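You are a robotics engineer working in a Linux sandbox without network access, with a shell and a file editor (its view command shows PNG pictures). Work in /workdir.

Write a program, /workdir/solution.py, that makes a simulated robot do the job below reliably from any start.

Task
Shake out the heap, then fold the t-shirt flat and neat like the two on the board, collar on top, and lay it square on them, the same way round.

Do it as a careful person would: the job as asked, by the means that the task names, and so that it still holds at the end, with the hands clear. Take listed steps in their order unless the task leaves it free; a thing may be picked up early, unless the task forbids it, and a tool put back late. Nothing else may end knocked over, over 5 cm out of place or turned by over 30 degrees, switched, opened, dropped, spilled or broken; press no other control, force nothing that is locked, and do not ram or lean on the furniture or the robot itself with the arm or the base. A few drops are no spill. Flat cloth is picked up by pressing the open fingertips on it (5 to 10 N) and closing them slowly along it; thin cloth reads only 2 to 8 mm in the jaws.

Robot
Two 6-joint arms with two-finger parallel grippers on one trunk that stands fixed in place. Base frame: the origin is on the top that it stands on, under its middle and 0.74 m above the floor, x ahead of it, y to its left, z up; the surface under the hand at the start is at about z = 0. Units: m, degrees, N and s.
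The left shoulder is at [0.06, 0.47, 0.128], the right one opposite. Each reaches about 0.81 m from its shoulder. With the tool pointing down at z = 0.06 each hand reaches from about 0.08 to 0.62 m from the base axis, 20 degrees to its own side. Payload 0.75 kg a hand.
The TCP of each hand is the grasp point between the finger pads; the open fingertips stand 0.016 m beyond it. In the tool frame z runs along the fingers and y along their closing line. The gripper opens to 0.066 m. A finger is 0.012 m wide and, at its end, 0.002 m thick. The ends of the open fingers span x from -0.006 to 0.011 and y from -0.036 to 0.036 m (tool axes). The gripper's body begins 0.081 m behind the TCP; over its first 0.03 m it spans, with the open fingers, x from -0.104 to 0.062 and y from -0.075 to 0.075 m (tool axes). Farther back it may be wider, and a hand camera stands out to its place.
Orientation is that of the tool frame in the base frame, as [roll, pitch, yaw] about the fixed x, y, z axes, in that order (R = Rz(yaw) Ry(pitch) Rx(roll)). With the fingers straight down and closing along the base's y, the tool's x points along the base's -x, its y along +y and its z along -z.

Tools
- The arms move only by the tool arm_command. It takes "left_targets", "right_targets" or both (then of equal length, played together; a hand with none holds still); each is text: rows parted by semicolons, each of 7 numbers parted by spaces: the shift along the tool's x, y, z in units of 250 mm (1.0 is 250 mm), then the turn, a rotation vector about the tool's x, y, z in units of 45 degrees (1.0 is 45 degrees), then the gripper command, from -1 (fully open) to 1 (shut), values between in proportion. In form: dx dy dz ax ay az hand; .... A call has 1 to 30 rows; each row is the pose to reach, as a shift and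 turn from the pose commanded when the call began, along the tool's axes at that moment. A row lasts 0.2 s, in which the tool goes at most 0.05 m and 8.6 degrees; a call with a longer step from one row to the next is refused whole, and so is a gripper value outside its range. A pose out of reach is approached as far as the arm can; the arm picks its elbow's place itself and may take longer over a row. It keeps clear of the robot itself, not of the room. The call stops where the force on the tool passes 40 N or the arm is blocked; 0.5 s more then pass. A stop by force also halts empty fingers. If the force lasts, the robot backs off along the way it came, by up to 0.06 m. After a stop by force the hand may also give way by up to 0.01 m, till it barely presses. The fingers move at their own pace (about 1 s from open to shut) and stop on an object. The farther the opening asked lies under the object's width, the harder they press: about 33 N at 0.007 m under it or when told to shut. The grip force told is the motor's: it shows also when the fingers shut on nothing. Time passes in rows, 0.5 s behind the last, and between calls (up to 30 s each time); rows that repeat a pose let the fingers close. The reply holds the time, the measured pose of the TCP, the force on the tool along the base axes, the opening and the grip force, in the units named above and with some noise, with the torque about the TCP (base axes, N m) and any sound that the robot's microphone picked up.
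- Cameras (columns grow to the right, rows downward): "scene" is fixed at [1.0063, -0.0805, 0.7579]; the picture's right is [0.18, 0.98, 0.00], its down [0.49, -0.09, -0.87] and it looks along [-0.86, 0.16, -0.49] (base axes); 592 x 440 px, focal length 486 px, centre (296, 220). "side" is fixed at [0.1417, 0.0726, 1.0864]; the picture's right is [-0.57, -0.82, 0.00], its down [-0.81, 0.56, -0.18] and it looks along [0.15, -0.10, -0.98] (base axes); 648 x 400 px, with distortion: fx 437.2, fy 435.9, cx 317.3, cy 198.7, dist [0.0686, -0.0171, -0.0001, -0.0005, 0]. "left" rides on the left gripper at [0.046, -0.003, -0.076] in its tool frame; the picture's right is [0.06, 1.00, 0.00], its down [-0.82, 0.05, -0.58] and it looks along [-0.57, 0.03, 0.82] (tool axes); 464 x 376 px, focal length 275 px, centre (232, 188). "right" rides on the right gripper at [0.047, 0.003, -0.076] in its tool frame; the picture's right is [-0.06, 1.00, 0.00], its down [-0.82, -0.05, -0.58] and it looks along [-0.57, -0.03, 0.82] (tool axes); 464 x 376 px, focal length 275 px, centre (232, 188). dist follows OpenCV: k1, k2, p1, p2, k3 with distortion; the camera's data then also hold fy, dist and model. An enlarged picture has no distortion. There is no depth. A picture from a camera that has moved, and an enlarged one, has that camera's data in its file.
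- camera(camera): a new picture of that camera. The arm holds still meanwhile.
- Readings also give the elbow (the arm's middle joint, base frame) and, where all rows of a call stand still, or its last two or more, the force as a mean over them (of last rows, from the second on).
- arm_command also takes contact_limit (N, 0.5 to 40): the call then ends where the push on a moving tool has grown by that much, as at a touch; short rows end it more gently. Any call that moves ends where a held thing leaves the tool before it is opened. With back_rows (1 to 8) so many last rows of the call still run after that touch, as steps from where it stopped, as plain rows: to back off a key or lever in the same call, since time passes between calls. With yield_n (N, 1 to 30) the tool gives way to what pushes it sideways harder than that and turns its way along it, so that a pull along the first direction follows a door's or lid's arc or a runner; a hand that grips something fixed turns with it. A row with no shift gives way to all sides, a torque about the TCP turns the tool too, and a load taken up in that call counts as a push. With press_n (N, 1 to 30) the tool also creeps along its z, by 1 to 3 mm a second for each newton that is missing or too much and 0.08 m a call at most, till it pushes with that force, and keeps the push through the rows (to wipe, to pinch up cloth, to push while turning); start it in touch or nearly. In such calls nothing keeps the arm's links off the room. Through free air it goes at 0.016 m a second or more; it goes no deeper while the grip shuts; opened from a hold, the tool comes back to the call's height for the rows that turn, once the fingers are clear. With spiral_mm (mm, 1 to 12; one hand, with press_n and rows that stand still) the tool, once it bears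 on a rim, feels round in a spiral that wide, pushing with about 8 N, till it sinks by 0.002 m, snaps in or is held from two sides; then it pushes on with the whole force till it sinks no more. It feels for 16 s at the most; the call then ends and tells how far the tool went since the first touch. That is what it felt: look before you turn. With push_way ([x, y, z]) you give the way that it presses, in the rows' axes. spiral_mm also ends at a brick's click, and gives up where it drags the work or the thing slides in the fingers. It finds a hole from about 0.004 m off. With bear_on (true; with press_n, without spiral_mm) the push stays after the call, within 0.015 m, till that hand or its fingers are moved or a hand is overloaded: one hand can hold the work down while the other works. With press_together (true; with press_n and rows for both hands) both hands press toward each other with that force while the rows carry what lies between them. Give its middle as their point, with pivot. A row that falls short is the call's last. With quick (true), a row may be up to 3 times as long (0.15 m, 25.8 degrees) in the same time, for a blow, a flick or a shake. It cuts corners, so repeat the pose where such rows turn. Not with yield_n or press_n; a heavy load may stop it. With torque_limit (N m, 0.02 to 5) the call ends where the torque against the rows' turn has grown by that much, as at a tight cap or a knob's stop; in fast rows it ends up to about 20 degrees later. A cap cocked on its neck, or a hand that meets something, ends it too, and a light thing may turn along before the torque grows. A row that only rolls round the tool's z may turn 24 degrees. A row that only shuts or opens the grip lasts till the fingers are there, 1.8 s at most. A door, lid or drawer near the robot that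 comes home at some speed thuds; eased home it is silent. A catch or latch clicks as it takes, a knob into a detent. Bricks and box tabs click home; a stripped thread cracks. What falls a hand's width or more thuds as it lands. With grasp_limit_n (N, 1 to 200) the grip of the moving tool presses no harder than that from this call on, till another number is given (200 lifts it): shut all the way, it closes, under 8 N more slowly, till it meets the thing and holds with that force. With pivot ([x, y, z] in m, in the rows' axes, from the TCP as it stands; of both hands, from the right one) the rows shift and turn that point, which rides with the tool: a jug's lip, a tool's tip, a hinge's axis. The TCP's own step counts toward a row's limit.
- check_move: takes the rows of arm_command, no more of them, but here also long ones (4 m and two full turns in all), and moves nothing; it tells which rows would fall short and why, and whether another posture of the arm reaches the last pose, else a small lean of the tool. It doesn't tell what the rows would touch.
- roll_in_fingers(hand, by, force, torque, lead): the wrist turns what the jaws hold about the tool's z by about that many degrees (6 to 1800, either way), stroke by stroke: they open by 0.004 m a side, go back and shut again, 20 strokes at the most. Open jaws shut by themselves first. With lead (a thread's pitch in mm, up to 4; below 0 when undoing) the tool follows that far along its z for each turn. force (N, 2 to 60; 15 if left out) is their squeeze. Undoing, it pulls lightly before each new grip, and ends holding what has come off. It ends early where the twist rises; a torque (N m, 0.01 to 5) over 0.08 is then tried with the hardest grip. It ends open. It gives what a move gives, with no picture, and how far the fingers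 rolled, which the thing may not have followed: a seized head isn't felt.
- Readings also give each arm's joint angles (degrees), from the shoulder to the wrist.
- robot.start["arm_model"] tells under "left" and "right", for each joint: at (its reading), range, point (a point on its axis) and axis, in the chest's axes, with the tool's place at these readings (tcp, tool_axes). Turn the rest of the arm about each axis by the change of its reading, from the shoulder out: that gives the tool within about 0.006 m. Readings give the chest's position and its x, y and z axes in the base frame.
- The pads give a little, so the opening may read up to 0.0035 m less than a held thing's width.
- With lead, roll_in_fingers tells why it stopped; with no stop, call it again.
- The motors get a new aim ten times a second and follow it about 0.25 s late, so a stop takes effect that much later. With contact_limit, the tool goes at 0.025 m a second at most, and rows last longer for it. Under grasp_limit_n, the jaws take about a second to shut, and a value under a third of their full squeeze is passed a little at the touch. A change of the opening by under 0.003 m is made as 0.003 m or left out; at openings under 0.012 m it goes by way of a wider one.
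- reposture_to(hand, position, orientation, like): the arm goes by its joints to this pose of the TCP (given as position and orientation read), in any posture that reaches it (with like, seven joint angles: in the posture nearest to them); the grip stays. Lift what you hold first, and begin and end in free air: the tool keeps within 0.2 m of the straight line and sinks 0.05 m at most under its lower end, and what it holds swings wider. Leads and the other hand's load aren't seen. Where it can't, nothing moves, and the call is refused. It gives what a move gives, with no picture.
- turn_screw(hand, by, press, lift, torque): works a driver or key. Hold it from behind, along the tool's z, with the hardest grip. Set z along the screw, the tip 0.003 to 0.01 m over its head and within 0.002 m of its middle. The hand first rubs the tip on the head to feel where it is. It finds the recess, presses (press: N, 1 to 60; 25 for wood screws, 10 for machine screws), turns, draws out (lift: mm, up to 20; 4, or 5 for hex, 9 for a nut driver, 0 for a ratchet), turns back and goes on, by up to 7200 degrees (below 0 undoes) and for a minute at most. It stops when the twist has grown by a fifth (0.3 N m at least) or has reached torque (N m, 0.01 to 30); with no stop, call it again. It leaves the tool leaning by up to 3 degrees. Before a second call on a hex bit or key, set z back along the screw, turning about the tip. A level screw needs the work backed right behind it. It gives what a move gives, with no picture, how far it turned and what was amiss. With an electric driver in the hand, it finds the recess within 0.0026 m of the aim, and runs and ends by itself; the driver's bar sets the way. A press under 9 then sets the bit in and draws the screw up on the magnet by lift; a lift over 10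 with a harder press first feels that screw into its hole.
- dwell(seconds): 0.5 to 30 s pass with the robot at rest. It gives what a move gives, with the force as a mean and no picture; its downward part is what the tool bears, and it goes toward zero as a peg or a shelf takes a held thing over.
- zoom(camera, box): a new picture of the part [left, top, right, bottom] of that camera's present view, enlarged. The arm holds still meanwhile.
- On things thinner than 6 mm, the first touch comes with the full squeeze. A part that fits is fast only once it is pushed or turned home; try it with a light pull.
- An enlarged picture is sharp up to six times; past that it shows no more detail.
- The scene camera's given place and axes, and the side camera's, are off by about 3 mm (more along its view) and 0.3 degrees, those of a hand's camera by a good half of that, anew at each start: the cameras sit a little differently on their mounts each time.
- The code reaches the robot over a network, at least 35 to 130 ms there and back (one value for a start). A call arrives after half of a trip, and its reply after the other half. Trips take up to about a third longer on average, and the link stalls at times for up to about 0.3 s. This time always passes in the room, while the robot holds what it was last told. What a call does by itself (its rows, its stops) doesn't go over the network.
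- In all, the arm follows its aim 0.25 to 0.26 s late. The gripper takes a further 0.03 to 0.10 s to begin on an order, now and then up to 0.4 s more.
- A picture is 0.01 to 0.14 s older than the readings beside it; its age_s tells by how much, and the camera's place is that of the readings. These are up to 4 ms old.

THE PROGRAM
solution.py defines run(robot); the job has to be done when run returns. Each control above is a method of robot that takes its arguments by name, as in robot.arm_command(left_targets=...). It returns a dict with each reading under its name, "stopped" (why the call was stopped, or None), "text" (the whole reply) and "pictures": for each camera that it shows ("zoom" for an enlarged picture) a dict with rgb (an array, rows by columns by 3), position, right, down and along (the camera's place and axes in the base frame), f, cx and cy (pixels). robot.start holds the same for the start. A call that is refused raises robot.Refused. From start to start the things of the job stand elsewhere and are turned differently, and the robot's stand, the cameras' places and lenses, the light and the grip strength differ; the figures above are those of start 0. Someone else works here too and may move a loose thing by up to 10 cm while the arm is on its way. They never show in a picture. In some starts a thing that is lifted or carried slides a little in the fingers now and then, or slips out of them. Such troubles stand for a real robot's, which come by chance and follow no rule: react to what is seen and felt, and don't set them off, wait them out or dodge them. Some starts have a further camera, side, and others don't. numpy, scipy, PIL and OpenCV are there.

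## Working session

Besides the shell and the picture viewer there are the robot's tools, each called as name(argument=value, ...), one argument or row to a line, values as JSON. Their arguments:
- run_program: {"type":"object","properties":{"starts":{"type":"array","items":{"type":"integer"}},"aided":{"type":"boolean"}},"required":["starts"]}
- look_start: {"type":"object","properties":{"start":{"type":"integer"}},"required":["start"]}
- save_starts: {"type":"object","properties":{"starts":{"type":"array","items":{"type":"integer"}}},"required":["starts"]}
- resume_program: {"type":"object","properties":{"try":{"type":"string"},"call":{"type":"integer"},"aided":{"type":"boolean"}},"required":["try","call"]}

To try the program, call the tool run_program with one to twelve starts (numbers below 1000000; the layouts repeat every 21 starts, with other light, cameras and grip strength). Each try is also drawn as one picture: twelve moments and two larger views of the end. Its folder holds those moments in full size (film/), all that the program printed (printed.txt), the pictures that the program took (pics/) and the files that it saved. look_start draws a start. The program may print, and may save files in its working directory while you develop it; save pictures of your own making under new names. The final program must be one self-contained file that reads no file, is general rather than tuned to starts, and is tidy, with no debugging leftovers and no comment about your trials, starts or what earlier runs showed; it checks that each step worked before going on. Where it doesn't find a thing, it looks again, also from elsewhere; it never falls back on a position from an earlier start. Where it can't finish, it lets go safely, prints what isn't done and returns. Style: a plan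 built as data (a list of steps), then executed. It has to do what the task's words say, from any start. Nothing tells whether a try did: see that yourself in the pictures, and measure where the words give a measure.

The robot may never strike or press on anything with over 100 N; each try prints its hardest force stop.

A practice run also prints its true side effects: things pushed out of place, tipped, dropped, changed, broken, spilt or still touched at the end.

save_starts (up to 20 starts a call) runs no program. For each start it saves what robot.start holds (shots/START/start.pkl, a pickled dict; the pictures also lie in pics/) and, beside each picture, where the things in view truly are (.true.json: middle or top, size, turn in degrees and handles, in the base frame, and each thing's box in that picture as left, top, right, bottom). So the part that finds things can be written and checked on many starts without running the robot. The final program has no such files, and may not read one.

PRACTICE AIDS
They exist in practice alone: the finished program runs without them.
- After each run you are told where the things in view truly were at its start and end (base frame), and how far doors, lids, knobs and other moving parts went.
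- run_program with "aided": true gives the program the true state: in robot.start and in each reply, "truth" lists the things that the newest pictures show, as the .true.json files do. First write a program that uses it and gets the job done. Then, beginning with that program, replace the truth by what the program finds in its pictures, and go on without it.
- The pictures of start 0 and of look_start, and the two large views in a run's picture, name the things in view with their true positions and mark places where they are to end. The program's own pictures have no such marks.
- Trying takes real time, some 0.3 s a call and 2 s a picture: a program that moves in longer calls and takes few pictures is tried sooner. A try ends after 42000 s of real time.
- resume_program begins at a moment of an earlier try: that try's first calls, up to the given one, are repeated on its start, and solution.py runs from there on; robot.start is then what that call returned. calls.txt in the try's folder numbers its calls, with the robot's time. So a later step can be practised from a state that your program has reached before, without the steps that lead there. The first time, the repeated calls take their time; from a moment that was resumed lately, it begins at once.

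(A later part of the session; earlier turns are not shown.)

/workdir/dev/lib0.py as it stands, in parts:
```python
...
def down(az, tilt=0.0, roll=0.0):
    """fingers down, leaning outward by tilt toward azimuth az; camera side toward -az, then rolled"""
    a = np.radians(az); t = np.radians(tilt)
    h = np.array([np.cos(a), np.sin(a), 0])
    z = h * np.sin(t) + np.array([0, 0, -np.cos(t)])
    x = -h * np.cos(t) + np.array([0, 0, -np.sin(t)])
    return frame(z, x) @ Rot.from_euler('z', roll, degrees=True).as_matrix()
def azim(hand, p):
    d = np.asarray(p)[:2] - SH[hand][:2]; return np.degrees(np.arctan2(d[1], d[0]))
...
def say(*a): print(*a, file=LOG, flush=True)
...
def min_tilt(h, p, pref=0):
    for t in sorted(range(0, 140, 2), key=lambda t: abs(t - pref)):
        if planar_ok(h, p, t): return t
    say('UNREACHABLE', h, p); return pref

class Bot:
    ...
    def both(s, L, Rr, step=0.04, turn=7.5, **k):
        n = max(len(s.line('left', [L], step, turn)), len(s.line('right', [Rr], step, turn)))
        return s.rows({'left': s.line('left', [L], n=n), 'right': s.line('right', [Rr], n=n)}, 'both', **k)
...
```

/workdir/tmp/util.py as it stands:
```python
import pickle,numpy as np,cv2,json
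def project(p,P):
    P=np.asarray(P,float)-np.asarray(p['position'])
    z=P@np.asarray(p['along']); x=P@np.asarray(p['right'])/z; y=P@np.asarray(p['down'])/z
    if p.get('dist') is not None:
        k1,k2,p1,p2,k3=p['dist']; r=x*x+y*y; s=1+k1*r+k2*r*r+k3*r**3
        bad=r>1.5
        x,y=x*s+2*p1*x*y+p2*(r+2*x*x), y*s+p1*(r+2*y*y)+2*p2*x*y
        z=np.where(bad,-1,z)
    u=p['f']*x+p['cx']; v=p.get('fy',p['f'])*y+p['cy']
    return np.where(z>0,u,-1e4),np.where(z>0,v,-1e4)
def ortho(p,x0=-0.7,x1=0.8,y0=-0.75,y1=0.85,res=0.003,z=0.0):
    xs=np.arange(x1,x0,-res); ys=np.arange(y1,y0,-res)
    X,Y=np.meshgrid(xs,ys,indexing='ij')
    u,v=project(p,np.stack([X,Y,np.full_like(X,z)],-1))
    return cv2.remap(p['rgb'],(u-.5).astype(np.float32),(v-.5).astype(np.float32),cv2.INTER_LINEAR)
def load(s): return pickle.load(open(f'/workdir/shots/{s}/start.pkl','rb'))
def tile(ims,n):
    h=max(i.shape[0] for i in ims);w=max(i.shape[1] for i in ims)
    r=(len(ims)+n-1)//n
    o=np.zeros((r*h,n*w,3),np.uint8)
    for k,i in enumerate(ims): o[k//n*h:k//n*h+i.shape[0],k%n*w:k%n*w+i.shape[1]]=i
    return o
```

View /workdir/tmp/o.png

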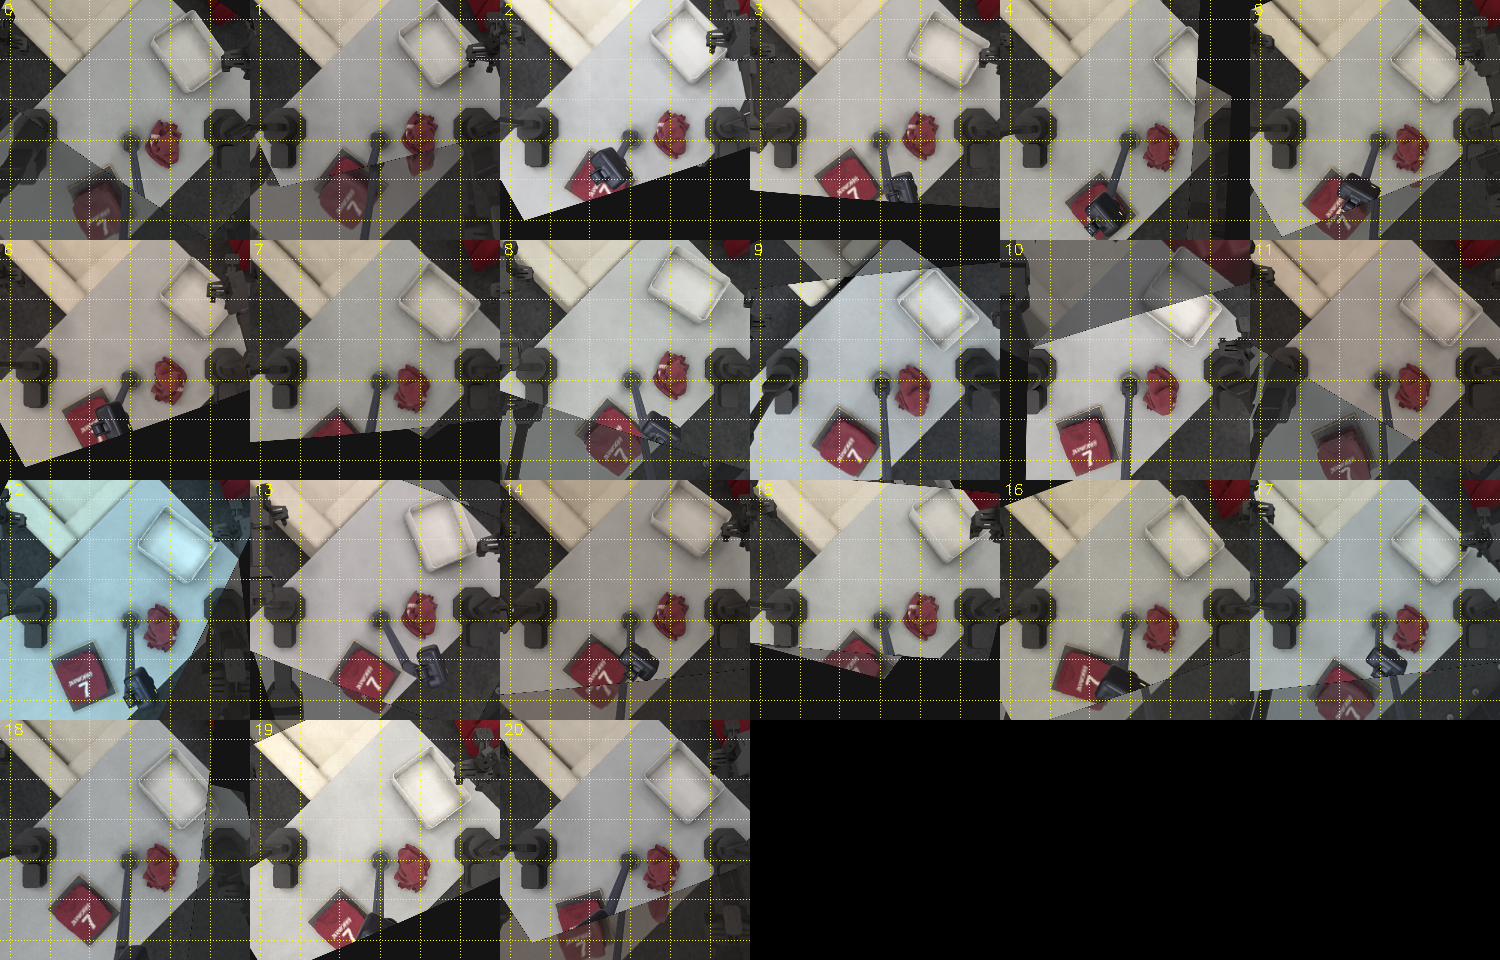

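```bash
cd /workdir/tmp; cat > v3.py <<'E'
from util import *
half=[(0,0),(.168,0),(.168,.28),(.212,.255),(.265,.355),(.168,.405),(.054,.44),(0,.42)]
out=np.array(half+[(-s,t) for s,t in half[::-1]])
ims=[]
for s,c,ang in ((12,(.17,.10),-45),(12,(.19,.09),-62),(12,(.21,.13),-135),(12,(.15,.10),135),(12,(.2,.06),110),(12,(.25,.10),180)):
    S=load(s); res=.002; a=ortho(S['pictures']['side'],-.3,.65,-.45,.55,res)[...,::-1].copy()
    px=lambda P:np.stack([(.55-P[...,1])/res,(.65-P[...,0])/res],-1).astype(np.int32)
    e=np.array([np.cos(np.radians(ang)),np.sin(np.radians(ang))]); r=np.array([e[1],-e[0]])
    f=lambda o:np.array(c)+np.outer(o[:,1]-.22,e)+np.outer(o[:,0],r)
    cv2.polylines(a,[px(f(out))],True,(0,255,255),1); cv2.polylines(a,[px(f(np.array([(-.105,0),(.105,0),(.105,.43),(-.105,.43)])))],True,(0,255,0),1)
    for sh,col in (((.06,.47),(255,0,0)),((.06,-.47),(0,0,255))):
        for rr in (.2,.59,.72): cv2.circle(a,tuple(px(np.array(sh)).tolist()),int(rr/res),col,1)
    ims.append(a)
cv2.imwrite('o.png',tile(ims,3))
E
python3 v3.py; python3 - <<'E'
import pickle
for r in (2,3,6):
    R=pickle.load(open(f'/workdir/runs/005_start{r}/rec.pkl','rb'))
    print(type(R), list(R)[:20] if isinstance(R,dict) else len(R))
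E
cat ../dev/e2.py | head -60
```

```text
<class 'list'> 19
<class 'list'> 19
<class 'list'> 19
def run(robot):
    b = Bot(robot); rec = []
    print('T0', time.time())
    def keep(tag, pic):
        rec.append((tag, pic, {k: v for k, v in b.last.items() if k not in ('pictures', 'text')}))
    def touch(h, P, tilt, roll, g):
        R = down(azim(h, P), tilt, roll)
        b.go(h, [P[0], P[1], 0.2], R, g)
        keep('above', b.cam(h))
        b.go(h, [P[0], P[1], 0.035], R, g)
        r = b.rows({h: [(b.p[h], R, g)] * 6}, 'press', press_n=7, push_way=[float(x) for x in R.T @ [0, 0, -1]])
        print(r['text'][-400:])
        keep('scene', b.zoom('scene', [P[0], P[1], 0.03], 0.08))
        keep('side', b.zoom('side', [P[0], P[1], 0.03], 0.08))
        keep('hand', b.cam(h))
        b.sync(h); b.R[h] = R
        b.go(h, [P[0], P[1], 0.2])
    touch('right', [0.15, -0.05], 0, 0, -1)
    touch('right', [0.25, 0.15], 35, 0, -1)
    b.go('right', [0.3, -0.4, 0.3], down(20))
    touch('left', [0.35, 0.15], 0, 0, -1)
    touch('left', [0.1, 0.18], 0, 60, -1)
    for P, t in (([-0.15, 0.28, 0.33], 0), ([-0.22, 0.25, 0.3], -20), ([-0.25, 0.23, 0.16], -20)):
        b.go('left', P, down(azim('left', P), t))
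        keep('pile', b.cam('left'))
    pickle.dump(rec, open('rec.pkl', 'wb'))
    print('T1', time.time())
```

View /workdir/tmp/o.png

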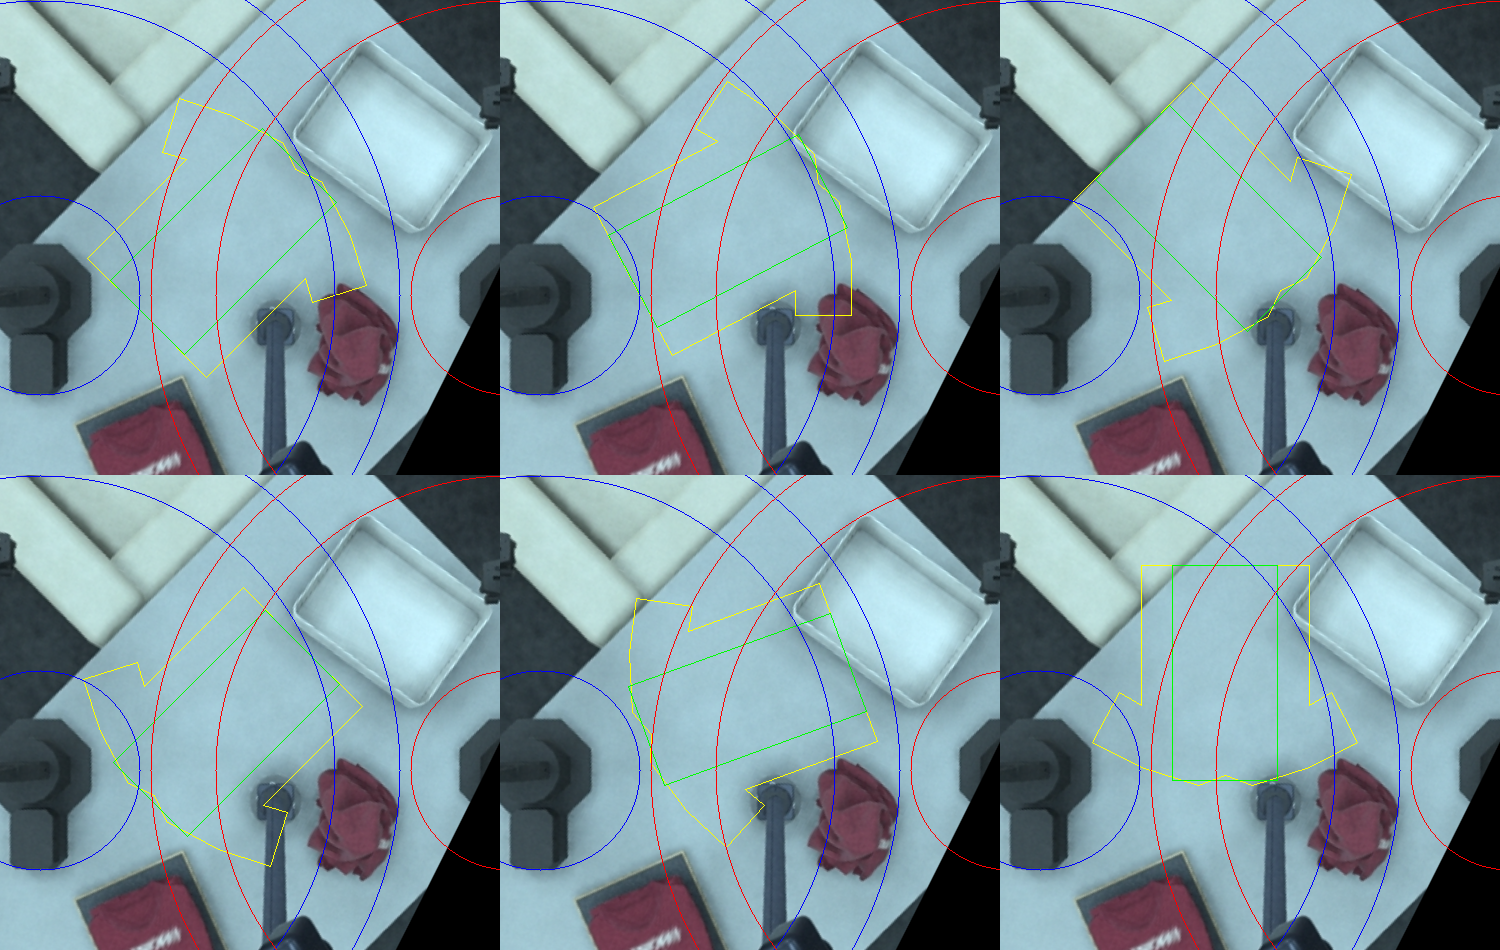

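```bash
cd /workdir/dev; cat > e4.py <<'E'
def run(robot):
    b = Bot(robot); rec = []
    def chk(tag, paths):
        a = {}
        for h, v in paths.items():
            t = []
            for p, R in v:
                d = b.R[h].T @ (np.array(p) - b.p[h]) / 0.25
                w = Rot.from_matrix(b.R[h].T @ R).as_rotvec() / (np.pi / 4)
                t.append(' '.join(f'{x:.5f}' for x in [*d, *w, -1]))
            a[h + '_targets'] = '; '.join(t)
        try: r = robot.check_move(**a); r = {k: v for k, v in r.items() if k != 'pictures'}
        except robot.Refused as e: r = {'text': 'REFUSED ' + str(e)}
        rec.append((tag, paths, r)); say(tag, r['text'].replace('\n', ' | '))
    def ln(h, A, B, t, roll, n=28):
        A = np.array(A, float); B = np.array(B, float); mid = (A + b.p[h]) / 2; mid[2] = max(A[2], 0.25)
        return [(mid, down(azim(h, mid), t / 2, roll / 2))] + [(P, down(azim(h, P), t, roll)) for P in np.linspace(A, B, n)]
    b.both(([0.35, 0.47, 0.25], down(0)), ([0.35, -0.47, 0.25], down(0)))
    lane = [-1, 0, 1, 2, 3].index(LANES.get(round(float(robot.start['pictures']['scene']['position'][0]), 3), -1))
    E = lambda a: np.array([np.cos(np.radians(a)), np.sin(np.radians(a)), 0])
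    if lane in (1, 2):
        h, sg = (('left', 1), ('right', -1))[lane - 1]
        for z, ts in ((0.022, (0, 25, 50)), (0.16, (0, 40)), (0.35, (30, 70)), (0.55, (70, 100))):
            for t in ts:
                for roll in (0, 90, -90):
                    for az in (130, 90, 45, 0, -30):
                        c = np.array([-0.32 * max(0, z - 0.08), 0, z])
                        chk(('pole', h, z, t, roll, az), {h: ln(h, c + E(sg * az) * 0.27, c, t, roll)})
        for z, t in ((0.022, 0), (0.022, 20), (0.022, 45), (0.2, 45), (0.45, 70)):
            for y in (0.05, 0.1, 0.15, 0.2, 0.25):
                chk(('sweep', h, z, t, y), {h: ln(h, [0.22, -sg * y, z], [-0.05, -sg * y, z], t, 0)})
    if lane == 3:
        h = 'left'
        for z, ts in ((0.022, (-40, -20, 0, 20, 45)), (0.12, (-20, 0, 30)), (0.3, (0, 30, 60)), (0.5, (30, 50, 70))):
            for t in ts:
                for roll in (0, 90, 170):
                    for az in (-30, -70, -130):
                        c = np.array([0.06, 0.47, z])
                        chk(('base', z, t, roll, az), {h: ln(h, c + E(az) * 0.35, c + E(az) * 0.08, t, roll)})
    if lane == 4:
        for c in ([0.27, 0.03], [0.27, -0.1], [0.25, 0.15]):
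            for z, t in ((0.022, 0), (0.022, 25), (0.022, 45), (0.25, 45)):
                for az in (90, 135, 160, 180, 0, 30):
                    for roll in (0, 90):
                        c3 = np.array([*c, z]); d = E(az)
                        def lt(h, A, B):
                            v = ln(h, A, B, t, roll); return [(P, down(azim(h, P), min_tilt(h, P, t), roll if i else roll / 2)) for i, (P, R) in enumerate(v)]
                        chk(('pair', c, z, t, az, roll), {'left': lt('left', c3 + d * 0.145, c3 + d * 0.01), 'right': lt('right', c3 - d * 0.145, c3 - d * 0.01)})
    pickle.dump(rec, open('rec.pkl', 'wb'))
    print(lane, len(rec), rec[1][2] if rec else '')
E
python3 - <<'E'
import pickle
L={round(float(pickle.load(open(f'/workdir/shots/{s}/start.pkl','rb'))['pictures']['scene']['position'][0]),3):i for i,s in enumerate((0,1,2,3))}
open('/workdir/solution.py','w').write(open('lib0.py').read()+f'LANES={L}\n'+open('e4.py').read()); print(L)
E
```

```text
{1.006: 0, 1.005: 1, -0.411: 2, -0.322: 3}
```

run_program(
  starts=[0,1,2,3],
  aided=true,
)

```text
start 0: the program ran to its end; ended at 9 s after 161 calls; force stops 0; side effects: none; picture: runs/007_start0/film.png
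truly, at the start (base frame, m): junior t-shirt middle [-0.008, -0.164, 0.035], its own corners (two of the hem, then the upper outer ends) [[-0.068, -0.217, 0.002], [-0.027, -0.151, 0.001], [0.073, -0.221, 0.001], [-0.102, -0.155, 0.003]], the middle of its top edge [0.094, -0.136, 0.002], 17% lying open; shirt tub middle [0.428, -0.277, 0.045], turned 36.0 degrees
truly, at the end (base frame, m): junior t-shirt middle [-0.008, -0.164, 0.035], its own corners (two of the hem, then the upper outer ends) [[-0.068, -0.217, 0.002], [-0.027, -0.151, 0.001], [0.073, -0.221, 0.001], [-0.102, -0.155, 0.003]], the middle of its top edge [0.094, -0.136, 0.002], 17% lying open; shirt tub middle [0.428, -0.277, 0.045], turned 36.0 degrees
1 160 {'stopped': None, 'text': "left hand would fall short: row 16, 17, 18, 19, 20, 21, 22, 23, 24, 25, 26, 27, 28, 29 (row 16: the arm would meet the robot's body; short by 0.004 m and 0.0 degrees; no clear posture reaches the last pose from here)", 'left hand would fall short': "row 16, 17, 18, 19, 20, 21, 22, 23, 24, 25, 26, 27, 28, 29 (row 16: the arm would meet the robot's body; short by 0.004 m and 0.0 degrees; no clear posture reaches the last pose from here)", 'truth': [{'name': 'junior t-shirt', 'centre': [-0.008, -0.164, 0.035], 'corners': [[0.043, -0.254, 0.006], [0.108, -0.141, 0.01], [-0.041, -0.076, 0.01], [-0.132, -0.192, 0.004]], 'top_z': 0.127, 'own_corners': [[-0.068, -0.217, 0.002], [-0.027, -0.151, 0.001], [0.073, -0.221, 0.001], [-0.102, -0.155, 0.003]], 'lies_open': 0.17, 'neck': [0.094, -0.136, 0.002]}, {'name': 'shirt tub', 'centre': [0.428, -0.277, 0.045], 'size': [0.31, 0.235, 0.09], 'yaw': 36.0, 'tilt': 0, 'foot_top_z': [0.0, 0.09]}]}

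start 1: the program ran to its end; ended at 9 s after 161 calls; force stops 0; side effects: none; picture: runs/007_start1/film.png
truly, at the start (base frame, m): junior t-shirt middle [0.027, -0.199, 0.035], its own corners (two of the hem, then the upper outer ends) [[-0.033, -0.253, 0.002], [0.008, -0.186, 0.001], [0.109, -0.256, 0.001], [-0.067, -0.19, 0.003]], the middle of its top edge [0.13, -0.172, 0.002], 17% lying open; shirt tub middle [0.446, -0.274, 0.045], turned 38.0 degrees
truly, at the end (base frame, m): junior t-shirt middle [0.027, -0.199, 0.035], its own corners (two of the hem, then the upper outer ends) [[-0.033, -0.253, 0.002], [0.008, -0.186, 0.001], [0.109, -0.256, 0.001], [-0.067, -0.19, 0.003]], the middle of its top edge [0.13, -0.172, 0.002], 17% lying open; shirt tub middle [0.446, -0.274, 0.045], turned 38.0 degrees
2 160 {'stopped': None, 'text': "right hand would fall short: row 16, 17, 18, 19, 20, 21, 22, 23, 24, 25, 26, 27, 28, 29 (row 16: the arm would meet the robot's body; short by 0.005 m and 0.0 degrees; no clear posture reaches the last pose from here)", 'right hand would fall short': "row 16, 17, 18, 19, 20, 21, 22, 23, 24, 25, 26, 27, 28, 29 (row 16: the arm would meet the robot's body; short by 0.005 m and 0.0 degrees; no clear posture reaches the last pose from here)", 'truth': [{'name': 'junior t-shirt', 'centre': [0.027, -0.199, 0.035], 'corners': [[0.078, -0.29, 0.006], [0.143, -0.176, 0.01], [-0.005, -0.112, 0.01], [-0.097, -0.228, 0.004]], 'top_z': 0.127, 'own_corners': [[-0.033, -0.253, 0.002], [0.008, -0.186, 0.001], [0.109, -0.256, 0.001], [-0.067, -0.19, 0.003]], 'lies_open': 0.17, 'neck': [0.13, -0.172, 0.002]}, {'name': 'shirt tub', 'centre': [0.446, -0.274, 0.045], 'size': [0.31, 0.235, 0.09], 'yaw': 38.0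, 'tilt': 0, 'foot_top_z': [0.0, 0.09]}]}

start 2: the program ran to its end; ended at 8 s after 127 calls; force stops 0; side effects: none; picture: runs/007_start2/film.png
truly, at the start (base frame, m): junior t-shirt middle [0.027, -0.199, 0.035], its own corners (two of the hem, then the upper outer ends) [[-0.033, -0.253, 0.002], [0.008, -0.186, 0.001], [0.109, -0.256, 0.001], [-0.067, -0.19, 0.003]], the middle of its top edge [0.13, -0.172, 0.002], 17% lying open; shirt tub middle [0.463, -0.283, 0.045], turned 43.0 degrees
truly, at the end (base frame, m): junior t-shirt middle [0.027, -0.199, 0.035], its own corners (two of the hem, then the upper outer ends) [[-0.033, -0.253, 0.002], [0.008, -0.186, 0.001], [0.109, -0.256, 0.001], [-0.067, -0.19, 0.003]], the middle of its top edge [0.13, -0.172, 0.002], 17% lying open; shirt tub middle [0.463, -0.283, 0.045], turned 43.0 degrees
3 126 {'stopped': None, 'text': "left hand would fall short: row 26, 27, 28, 29 (row 26: the arm would meet the robot's body; short by 0.005 m and 0.0 degrees; no clear posture reaches the last pose from here)", 'left hand would fall short': "row 26, 27, 28, 29 (row 26: the arm would meet the robot's body; short by 0.005 m and 0.0 degrees; no clear posture reaches the last pose from here)", 'truth': [{'name': 'junior t-shirt', 'centre': [0.027, -0.199, 0.035], 'corners': [[0.078, -0.29, 0.006], [0.143, -0.176, 0.01], [-0.005, -0.112, 0.01], [-0.097, -0.228, 0.004]], 'top_z': 0.127, 'own_corners': [[-0.033, -0.253, 0.002], [0.008, -0.186, 0.001], [0.109, -0.256, 0.001], [-0.067, -0.19, 0.003]], 'lies_open': 0.17, 'neck': [0.13, -0.172, 0.002]}, {'name': 'shirt tub', 'centre': [0.463, -0.283, 0.045], 'size': [0.31, 0.235, 0.09], 'yaw': 43.0, 'tilt': 0, 'foot_top_z': [0.0, 0.09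]}]}

start 3: the program ran to its end; ended at 15 s after 145 calls; force stops 0; side effects: none; picture: runs/007_start3/film.png
truly, at the start (base frame, m): junior t-shirt middle [0.027, -0.199, 0.035], its own corners (two of the hem, then the upper outer ends) [[-0.033, -0.253, 0.002], [0.008, -0.186, 0.001], [0.109, -0.256, 0.001], [-0.067, -0.19, 0.003]], the middle of its top edge [0.13, -0.172, 0.002], 17% lying open; shirt tub middle [0.436, -0.32, 0.045], turned 59.0 degrees
truly, at the end (base frame, m): junior t-shirt middle [0.027, -0.199, 0.035], its own corners (two of the hem, then the upper outer ends) [[-0.033, -0.253, 0.002], [0.008, -0.186, 0.001], [0.109, -0.256, 0.001], [-0.067, -0.19, 0.003]], the middle of its top edge [0.13, -0.172, 0.002], 17% lying open; shirt tub middle [0.436, -0.32, 0.045], turned 59.0 degrees
4 144 {'stopped': None, 'text': 'left hand would fall short: row 23 (row 23: the arm would meet the other arm; short by 0.003 m and 0.0 degrees; another posture of the arm reaches the last pose)', 'left hand would fall short': 'row 23 (row 23: the arm would meet the other arm; short by 0.003 m and 0.0 degrees; another posture of the arm reaches the last pose)', 'truth': [{'name': 'junior t-shirt', 'centre': [0.027, -0.199, 0.035], 'corners': [[0.078, -0.29, 0.006], [0.143, -0.176, 0.01], [-0.005, -0.112, 0.01], [-0.097, -0.228, 0.004]], 'top_z': 0.127, 'own_corners': [[-0.033, -0.253, 0.002], [0.008, -0.186, 0.001], [0.109, -0.256, 0.001], [-0.067, -0.19, 0.003]], 'lies_open': 0.17, 'neck': [0.13, -0.172, 0.002]}, {'name': 'shirt tub', 'centre': [0.436, -0.32, 0.045], 'size': [0.31, 0.235, 0.09], 'yaw': 59.0, 'tilt': 0, 'foot_top_z': [0.0, 0.09]}]}
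```

```bash
cd /workdir/tmp; cat > v4.py <<'E'
import pickle,re,numpy as np,collections
def first(r):
    m=re.findall(r'(\w+) hand would fall short: row (\d+)[^(]*\(row \d+: ([^;]*);',r['text'])
    if not m: return None,'ok' if 'REF' not in r['text'] else 'REF'
    m.sort(key=lambda x:int(x[1])); w=m[0][2]
    return int(m[0][1]),('b' if 'body' in w else 'o' if 'other arm' in w else 'r' if 'reach' in w else 'j' if 'joint' in w else 's' if 'itself' in w else w)
if __name__=='__main__':
  for s in (0,2,3):
    R=pickle.load(open(f'/workdir/runs/007_start{s}/rec.pkl','rb')); D=collections.OrderedDict()
    for tag,paths,r in R:
        n,w=first(r)
        if tag[0]=='pole': key=tag[:5]; val=f'{tag[5]}:'+(f'{0.27-(n-2)*.01:.2f}{w}' if n else w)
        elif tag[0]=='sweep': key=tag[:4]; val=f'{tag[4]}:'+(f'{0.22-(n-2)*.01:.2f}{w}' if n else w)
        elif tag[0]=='base': key=tag[:3]; val=f'{tag[3]}/{tag[4]}:'+(f'{0.35-(n-2)*.01:.2f}{w}' if n else w)
        else: key=(tag[0],tuple(tag[1]),*tag[2:4]); val=f'{tag[4]}/{tag[5]}:'+(f'{0.29-(n-2)*.01:.2f}{w}' if n else w)
        D.setdefault(key,[]).append(val)
    for k,v in D.items(): print(k,' '.join(v))
E
python3 v4.py; cat ../runs/007_start*/log.txt | grep -o "(row [0-9]*: [^;]*" | cut -d: -f2 | sort | uniq -c; grep -v "fall short" ../runs/007_start3/log.txt | sed -n 4,6p
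```

```text
('pole', 'left', 0.022, 0, 0) 130:0.10b 90:0.13b 45:0.09b 0:0.09b -30:0.27the arm is stretched
('pole', 'left', 0.022, 0, 90) 130:0.27j 90:0.27j 45:0.08b 0:0.11b -30:0.27j
('pole', 'left', 0.022, 0, -90) 130:0.08b 90:0.10b 45:0.08b 0:0.07b -30:0.27the arm is stretched
('pole', 'left', 0.022, 25, 0) 130:0.09b 90:0.27b 45:0.07b 0:0.10b -30:0.11b
('pole', 'left', 0.022, 25, 90) 130:0.27j 90:0.27j 45:0.08b 0:0.10b -30:0.14b
('pole', 'left', 0.022, 25, -90) 130:0.08b 90:0.27b 45:0.07b 0:0.07b -30:0.09b
('pole', 'left', 0.022, 50, 0) 130:0.27the arm can't take that pose from this posture 90:0.27b 45:0.07b 0:0.27the arm can't take that pose from this posture -30:0.12b
('pole', 'left', 0.022, 50, 90) 130:0.26j 90:0.27b 45:0.27the arm can't take that pose from this posture 0:0.05b -30:0.17b
('pole', 'left', 0.022, 50, -90) 130:0.27the arm can't take that pose from this posture 90:0.27b 45:0.27the arm can't take that pose from this posture 0:0.27the arm can't take that pose from this posture -30:0.10b
('pole', 'left', 0.16, 0, 0) 130:0.08b 90:0.12b 45:0.05b 0:0.07b -30:0.27the arm is stretched
('pole', 'left', 0.16, 0, 90) 130:0.27j 90:0.27j 45:0.12j 0:0.09b -30:0.27the arm is stretched
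('pole', 'left', 0.16, 0, -90) 130:0.08b 90:0.08b 45:0.05b 0:0.05b -30:0.27the arm is stretched
('pole', 'left', 0.16, 40, 0) 130:0.04b 90:0.01b 45:0.00b 0:0.06b -30:0.08b
('pole', 'left', 0.16, 40, 90) 130:0.27j 90:0.27j 45:0.12j 0:0.08b -30:0.12b
('pole', 'left', 0.16, 40, -90) 130:0.05b 90:0.05b 45:0.04b 0:0.02b -30:0.04b
('pole', 'left', 0.35, 30, 0) 130:0.07b 90:0.04b 45:0.01b 0:0.06b -30:0.27the arm is stretched
('pole', 'left', 0.35, 30, 90) 130:0.27j 90:0.27j 45:0.20j 0:0.14the arm is stretched -30:0.27the arm is stretched
('pole', 'left', 0.35, 30, -90) 130:0.06b 90:0.05b 45:0.05b 0:0.03b -30:0.27the arm is stretched
('pole', 'left', 0.35, 70, 0) 130:0.05b 90:0.28the arm can't take that pose from this posture 45:ok 0:0.06b -30:0.08b
('pole', 'left', 0.35, 70, 90) 130:0.27j 90:0.28the arm can't take that pose from this posture 45:0.20j 0:0.14j -30:0.16the arm is stretched
('pole', 'left', 0.35, 70, -90) 130:0.03b 90:0.28the arm can't take that pose from this posture 45:0.04b 0:0.04b -30:0.04b
('pole', 'left', 0.55, 70, 0) 130:0.28j 90:0.28j 45:ok 0:0.28j -30:0.28j
('pole', 'left', 0.55, 70, 90) 130:0.28j 90:0.28j 45:0.27j 0:0.28j -30:0.28j
('pole', 'left', 0.55, 70, -90) 130:0.28j 90:0.28j 45:0.04b 0:0.28j -30:0.28j
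('pole', 'left', 0.55, 100, 0) 130:0.28j 90:0.28j 45:ok 0:0.06b -30:0.09b
('pole', 'left', 0.55, 100, 90) 130:0.28j 90:0.28j 45:0.27j 0:0.21the arm is stretched -30:0.24the arm is stretched
('pole', 'left', 0.55, 100, -90) 130:0.28j 90:0.28j 45:0.04b 0:0.04b -30:0.06b
('sweep', 'left', 0.022, 0) 0.05:0.08b 0.1:0.01b 0.15:0.22the arm is stretched 0.2:0.22the arm is stretched 0.25:0.22the arm is stretched
('sweep', 'left', 0.022, 20) 0.05:0.10b 0.1:0.03b 0.15:0.01b 0.2:0.22j 0.25:0.22the arm is stretched
('sweep', 'left', 0.022, 45) 0.05:0.11b 0.1:0.09b 0.15:0.02b 0.2:0.02b 0.25:0.02b
('sweep', 'left', 0.2, 45) 0.05:0.03b 0.1:0.02b 0.15:ok 0.2:-0.05b 0.25:0.22the arm is stretched
('sweep', 'left', 0.45, 70) 0.05:-0.05b 0.1:-0.05b 0.15:ok 0.2:0.22the arm is stretched 0.25:0.22the arm is stretched
('base', 0.022, -40) 0/-30:0.11b 0/-70:0.11b 0/-130:0.11b 90/-30:0.14b 90/-70:0.14b 90/-130:0.35j 170/-30:0.35j 170/-70:0.35j 170/-130:0.35j
('base', 0.022, -20) 0/-30:0.11b 0/-70:0.11b 0/-130:0.13b 90/-30:0.15b 90/-70:0.14b 90/-130:0.35j 170/-30:0.35j 170/-70:0.35j 170/-130:0.35j
('base', 0.022, 0) 0/-30:0.13b 0/-70:0.13b 0/-130:0.16b 90/-30:0.17b 90/-70:0.16b 90/-130:0.35j 170/-30:0.35j 170/-70:0.35j 170/-130:0.35j
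('base', 0.022, 20) 0/-30:0.19b 0/-70:0.19b 0/-130:0.20b 90/-30:0.21b 90/-70:0.20b 90/-130:0.35j 170/-30:0.35j 170/-70:0.35j 170/-130:0.35j
('base', 0.022, 45) 0/-30:0.21b 0/-70:0.20b 0/-130:0.35the arm can't take that pose from this posture 90/-30:0.35the arm can't take that pose from this posture 90/-70:0.35the arm can't take that pose from this posture 90/-130:0.27b 170/-30:0.27b 170/-70:0.26b 170/-130:0.27b
('base', 0.12, -20) 0/-30:ok 0/-70:ok 0/-130:ok 90/-30:0.08b 90/-70:0.08b 90/-130:0.35j 170/-30:0.35j 170/-70:0.35j 170/-130:0.35j
('base', 0.12, 0) 0/-30:ok 0/-70:ok 0/-130:ok 90/-30:0.09b 90/-70:0.09b 90/-130:0.35j 170/-30:0.35j 170/-70:0.35j 170/-130:0.35j
('base', 0.12, 30) 0/-30:0.08b 0/-70:0.08b 0/-130:0.08b 90/-30:0.11b 90/-70:0.11b 90/-130:0.35j 170/-30:0.35j 170/-70:0.35j 170/-130:0.35j
('base', 0.3, 0) 0/-30:ok 0/-70:ok 0/-130:ok 90/-30:ok 90/-70:ok 90/-130:0.35j 170/-30:0.35j 170/-70:0.35j 170/-130:0.35j
('base', 0.3, 30) 0/-30:0.10the arm can't take that pose from this posture 0/-70:0.10the arm can't take that pose from this posture 0/-130:0.09j 90/-30:ok 90/-70:0.10the arm can't take that pose from this posture 90/-130:0.35j 170/-30:0.35j 170/-70:0.35j 170/-130:0.35j
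('base', 0.3, 60) 0/-30:0.09b 0/-70:0.08b 0/-130:0.17the arm can't take that pose from this posture 90/-30:0.09b 90/-70:0.08b 90/-130:0.35j 170/-30:0.35j 170/-70:0.35j 170/-130:0.35j
('base', 0.5, 30) 0/-30:0.36j 0/-70:0.36j 0/-130:0.36j 90/-30:0.36j 90/-70:0.36j 90/-130:0.36j 170/-30:0.36j 170/-70:0.36j 170/-130:0.36j
('base', 0.5, 50) 0/-30:0.15the arm can't take that pose from this posture 0/-70:0.15the arm can't take that pose from this posture 0/-130:0.15the arm can't take that pose from this posture 90/-30:0.16the arm can't take that pose from this posture 90/-70:0.15the arm can't take that pose from this posture 90/-130:0.35j 170/-30:0.35j 170/-70:0.35j 170/-130:0.35j
('base', 0.5, 70) 0/-30:0.19the arm can't take that pose from this posture 0/-70:0.19the arm can't take that pose from this posture 0/-130:0.18j 90/-30:0.19the arm can't take that pose from this posture 90/-70:0.19the arm can't take that pose from this posture 90/-130:0.35j 170/-30:0.35j 170/-70:0.35j 170/-130:0.35j
('pair', (0.27, 0.03), 0.022, 0) 90/0:ok 90/90:0.08o 135/0:ok 135/90:ok 160/0:ok 160/90:ok 180/0:ok 180/90:ok 0/0:ok 0/90:ok 30/0:0.07o 30/90:ok
('pair', (0.27, 0.03), 0.022, 25) 90/0:ok 90/90:ok 135/0:ok 135/90:ok 160/0:ok 160/90:ok 180/0:ok 180/90:ok 0/0:ok 0/90:ok 30/0:ok 30/90:ok
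('pair', (0.27, 0.03), 0.022, 45) 90/0:ok 90/90:ok 135/0:ok 135/90:ok 160/0:ok 160/90:ok 180/0:ok 180/90:ok 0/0:ok 0/90:ok 30/0:ok 30/90:ok
('pair', (0.27, 0.03), 0.25, 45) 90/0:ok 90/90:ok 135/0:ok 135/90:ok 160/0:ok 160/90:ok 180/0:ok 180/90:ok 0/0:ok 0/90:ok 30/0:ok 30/90:ok
('pair', (0.27, -0.1), 0.022, 0) 90/0:0.12o 90/90:ok 135/0:ok 135/90:0.07o 160/0:ok 160/90:ok 180/0:ok 180/90:ok 0/0:ok 0/90:ok 30/0:ok 30/90:ok
('pair', (0.27, -0.1), 0.022, 25) 90/0:ok 90/90:ok 135/0:0.07o 135/90:ok 160/0:ok 160/90:ok 180/0:ok 180/90:ok 0/0:0.09o 0/90:ok 30/0:0.07o 30/90:ok
('pair', (0.27, -0.1), 0.022, 45) 90/0:ok 90/90:ok 135/0:ok 135/90:ok 160/0:ok 160/90:0.29b 180/0:ok 180/90:0.29b 0/0:ok 0/90:ok 30/0:ok 30/90:ok
('pair', (0.27, -0.1), 0.25, 45) 90/0:ok 90/90:ok 135/0:ok 135/90:ok 160/0:ok 160/90:ok 180/0:ok 180/90:ok 0/0:ok 0/90:ok 30/0:ok 30/90:ok
('pair', (0.25, 0.15), 0.022, 0) 90/0:ok 90/90:0.05o 135/0:ok 135/90:ok 160/0:ok 160/90:ok 180/0:ok 180/90:ok 0/0:ok 0/90:0.10o 30/0:ok 30/90:0.09o
('pair', (0.25, 0.15), 0.022, 25) 90/0:ok 90/90:ok 135/0:ok 135/90:ok 160/0:0.08o 160/90:ok 180/0:ok 180/90:ok 0/0:0.10o 0/90:ok 30/0:ok 30/90:ok
('pair', (0.25, 0.15), 0.022, 45) 90/0:ok 90/90:ok 135/0:ok 135/90:ok 160/0:ok 160/90:ok 180/0:ok 180/90:ok 0/0:ok 0/90:ok 30/0:ok 30/90:ok
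('pair', (0.25, 0.15), 0.25, 45) 90/0:ok 90/90:ok 135/0:ok 135/90:ok 160/0:ok 160/90:ok 180/0:ok 180/90:ok 0/0:ok 0/90:ok 30/0:ok 30/90:ok
      2  joint 1 at its end (1 is at the shoulder)
      5  joint 2 at its end (1 is at the shoulder)
      2  joint 4 at its end (1 is at the shoulder)
     60  joint 5 at its end (1 is at the shoulder)
     71  joint 6 at its end (1 is at the shoulder)
     34  the arm can't take that pose from this posture
     36  the arm is stretched
     13  the arm would meet the other arm
    216  the arm would meet the robot's body
('pair', [0.27, 0.03], 0.022, 0, 90, 0) every row is in reach
('pair', [0.27, 0.03], 0.022, 0, 135, 0) every row is in reach
('pair', [0.27, 0.03], 0.022, 0, 135, 90) every row is in reach
```

```bash
cd /workdir
cd tmp; cat > v5.py <<'E'
from util import *
import glob,os
ss=sorted(int(os.path.basename(d)) for d in glob.glob('/workdir/shots/*'))
P=np.array([[x,y,0] for x in np.arange(0,.46,.03) for y in np.arange(-.2,.4,.03) if x+y<.62 and x+y>.05])
def ins(p,P):
    u,v=project(p,P); H,W=p['rgb'].shape[:2]; return (u>0)&(u<W)&(v>0)&(v<H)
for s in ss:
    S=load(s); c=S['pictures']['scene']; d=S['pictures']['side']
    B=np.array([[x,y,.05] for x in np.arange(-.43,-.12,.03) for y in np.arange(.04,.34,.03)])
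    hz=[z for z in np.arange(.2,.8,.02) if ins(c,np.array([[.25,-.15,z],[.2,.35,z]])).all()]
    print(s,np.round(c['position'],2),int(c['f']),'work %.2f %.2f'%(ins(c,P).mean(),ins(d,P).mean()),'pile %.2f %.2f'%(ins(c,B).mean(),ins(d,B).mean()),'zmax',round(max(hz),2) if hz else None, np.round(d['position'],2))
E
python3 v5.py
```

```text
0 [ 1.01 -0.08  0.76] 486 work 0.98 0.99 pile 1.00 0.06 zmax 0.66 [0.14 0.07 1.09]
1 [ 1.   -0.19  0.77] 470 work 1.00 1.00 pile 1.00 0.12 zmax 0.68 [ 0.   -0.08  1.05]
2 [-0.41  0.12  0.73] 477 work 1.00 1.00 pile 0.00 0.54 zmax 0.52 [-0.13 -0.16  1.36]
3 [-0.32 -0.4   0.76] 523 work 1.00 1.00 pile 0.17 0.50 zmax 0.46 [-0.03  0.07  1.44]
4 [ 1.02 -0.41  0.68] 541 work 0.98 1.00 pile 1.00 1.00 zmax 0.64 [ 0.13 -0.2   1.46]
5 [ 0.89 -0.08  0.91] 459 work 1.00 1.00 pile 1.00 0.71 zmax 0.7 [ 0.01 -0.15  1.42]
6 [-0.48 -0.04  0.64] 485 work 1.00 1.00 pile 0.18 0.60 zmax 0.46 [-0.08 -0.16  1.39]
7 [-0.25  0.36  0.84] 427 work 0.98 1.00 pile 0.02 0.43 zmax 0.58 [ 0.09 -0.08  1.11]
8 [1.   0.26 0.82] 473 work 1.00 1.00 pile 1.00 0.24 zmax 0.68 [0.01 0.12 1.44]
9 [ 1.25 -0.69  0.89] 604 work 1.00 1.00 pile 1.00 1.00 zmax 0.66 [0.64 0.05 1.12]
10 [-0.26  0.35  0.83] 434 work 0.99 0.65 pile 0.05 1.00 zmax 0.56 [ 0.55 -0.04  1.09]
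11 [1.09 0.08 0.79] 454 work 1.00 0.99 pile 1.00 0.03 zmax 0.74 [0.12 0.06 1.12]
12 [ 1.05 -0.27  0.74] 504 work 1.00 1.00 pile 1.00 1.00 zmax 0.64 [ 0.09 -0.    1.46]
13 [0.69 0.46 0.89] 430 work 1.00 1.00 pile 1.00 0.62 zmax 0.56 [-0.06  0.2   1.38]
14 [ 0.88 -0.12  0.9 ] 461 work 1.00 1.00 pile 1.00 0.61 zmax 0.68 [-0.05  0.    1.43]
15 [-0.13 -0.51  0.75] 512 work 1.00 1.00 pile 0.31 0.09 zmax 0.38 [-0.03  0.06  1.03]
16 [0.92 0.23 0.88] 444 work 1.00 1.00 pile 1.00 0.88 zmax 0.74 [ 0.01 -0.05  1.11]
17 [0.95 0.25 0.82] 500 work 1.00 1.00 pile 1.00 0.56 zmax 0.64 [-0.06 -0.    1.41]
18 [ 0.88 -0.1   0.91] 463 work 0.99 1.00 pile 1.00 1.00 zmax 0.7 [ 0.13 -0.04  1.1 ]
19 [-0.37 -0.44  0.65] 511 work 1.00 1.00 pile 0.26 0.89 zmax 0.44 [ 0.03 -0.02  1.08]
20 [ 1.4  -0.17  0.88] 604 work 1.00 1.00 pile 1.00 0.55 zmax 0.74 [ 0.01 -0.13  1.06]
21 [ 1.09 -0.26  0.7 ] 464 work 1.00 0.61 pile 1.00 1.00 zmax 0.7 [0.29 0.04 1.14]
22 [ 0.97 -0.34  0.75] 487 work 1.00 1.00 pile 1.00 0.11 zmax 0.64 [ 0.1  -0.07  1.09]
23 [1.01 0.26 0.7 ] 518 work 1.00 1.00 pile 1.00 0.06 zmax 0.6 [-0.01 -0.06  1.03]
24 [-0.36 -0.59  1.06] 604 work 1.00 1.00 pile 0.55 0.58 zmax 0.54 [0.09 0.06 1.08]
25 [ 0.8  -0.05  0.94] 472 work 0.98 1.00 pile 1.00 0.59 zmax 0.68 [-0.14 -0.1   1.37]
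26 [1.1  0.18 0.65] 486 work 1.00 1.00 pile 1.00 0.17 zmax 0.66 [0.01 0.05 1.07]
27 [ 0.82 -0.05  0.94] 471 work 1.00 1.00 pile 1.00 1.00 zmax 0.68 [ 0.11 -0.07  1.08]
28 [-0.28 -0.81  0.97] 604 work 1.00 1.00 pile 0.53 1.00 zmax 0.5 [ 0.11 -0.01  1.11]
29 [1.06 0.04 0.66] 488 work 1.00 1.00 pile 1.00 0.42 zmax 0.64 [-0.13  0.09  1.37]
30 [1.   0.26 0.77] 507 work 1.00 1.00 pile 1.00 0.55 zmax 0.64 [-0.13  0.02  1.39]
31 [0.98 0.35 0.79] 505 work 1.00 1.00 pile 1.00 1.00 zmax 0.64 [-0.01 -0.08  1.44]
32 [0.86 0.17 0.96] 478 work 1.00 1.00 pile 1.00 0.37 zmax 0.7 [-0.03 -0.06  1.06]
33 [-0.19  0.61  0.69] 440 work 0.92 0.99 pile 0.12 0.70 zmax 0.58 [0.17 0.15 1.1 ]
34 [1.05 0.38 0.69] 504 work 1.00 0.99 pile 1.00 0.72 zmax 0.64 [0.25 0.05 1.13]
35 [-0.25 -0.42  0.77] 507 work 1.00 1.00 pile 0.16 0.53 zmax 0.44 [ 0.11 -0.03  1.1 ]
36 [ 1.05 -0.04  0.74] 445 work 1.00 1.00 pile 1.00 0.18 zmax 0.72 [ 0.12 -0.03  1.12]
37 [-0.36 -0.3   0.75] 520 work 1.00 1.00 pile 0.19 0.00 zmax 0.42 [0.02 0.13 1.08]
38 [0.86 0.13 0.96] 459 work 1.00 1.00 pile 1.00 0.26 zmax 0.72 [0.03 0.13 1.44]
39 [1.03 0.17 0.7 ] 496 work 1.00 1.00 pile 1.00 0.25 zmax 0.64 [-0.01  0.04  1.05]
100 [ 0.9  -0.13  0.83] 492 work 0.90 1.00 pile 1.00 0.33 zmax 0.68 [0.01 0.07 1.08]
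257 [-0.43 -0.08  0.73] 519 work 1.00 0.59 pile 0.21 1.00 zmax 0.44 [0.19 0.06 1.1 ]
1001 [ 0.99 -0.26  0.74] 475 work 0.99 0.59 pile 1.00 1.00 zmax 0.66 [0.14 0.11 1.11]
2002 [ 0.94 -0.38  0.73] 524 work 0.97 1.00 pile 1.00 1.00 zmax 0.6 [0.18 0.22 1.09]
3333 [ 1.05 -0.3   0.64] 479 work 1.00 1.00 pile 1.00 0.51 zmax 0.66 [-0.11 -0.15  1.38]
5004 [ 0.99 -0.14  0.74] 492 work 0.95 1.00 pile 1.00 1.00 zmax 0.66 [0.78 0.1  1.35]
7777 [ 0.92 -0.26  0.83] 483 work 0.97 1.00 pile 1.00 1.00 zmax 0.66 [ 0.09 -0.04  1.09]
12345 [ 0.99 -0.26  0.81] 488 work 1.00 1.00 pile 1.00 0.60 zmax 0.66 [ 0.06 -0.1   1.09]
23456 [1.09 0.08 0.68] 473 work 1.00 1.00 pile 1.00 0.39 zmax 0.68 [0.04 0.04 1.07]
45678 [ 1.01 -0.13  1.21] 604 work 1.00 1.00 pile 1.00 0.24 zmax 0.74 [ 0.   -0.12  1.03]
77777 [ 1.02 -0.19  0.67] 496 work 0.98 1.00 pile 1.00 0.09 zmax 0.64 [0.04 0.   1.06]
100001 [ 1.16 -0.06  0.72] 453 work 1.00 0.67 pile 1.00 1.00 zmax 0.74 [ 0.27 -0.02  1.15]
234567 [0.86 0.2  0.93] 486 work 1.00 0.99 pile 1.00 1.00 zmax 0.68 [0.18 0.05 1.12]
345678 [1.02 0.11 0.76] 481 work 1.00 1.00 pile 1.00 0.73 zmax 0.68 [ 0.05 -0.1   1.07]
456789 [-0.26 -0.31  0.87] 472 work 1.00 1.00 pile 0.50 1.00 zmax 0.48 [-0.01 -0.17  1.42]
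567890 [1.04 0.07 0.79] 468 work 1.00 1.00 pile 1.00 0.28 zmax 0.72 [ 0.06 -0.04  1.08]
678901 [-0.27 -0.2   0.89] 449 work 1.00 1.00 pile 0.26 0.50 zmax 0.5 [ 0.01 -0.06  1.46]
789012 [ 0.14 -0.62  0.9 ] 428 work 1.00 0.92 pile 1.00 0.40 zmax 0.48 [ 0.06 -0.03  1.48]
890123 [-0.21 -0.24  0.91] 509 work 1.00 0.45 pile 0.26 1.00 zmax 0.4 [0.51 0.06 1.1 ]
999999 [0.8  0.28 0.97] 504 work 1.00 1.00 pile 1.00 0.52 zmax 0.62 [-0.07 -0.11  1.41]
```

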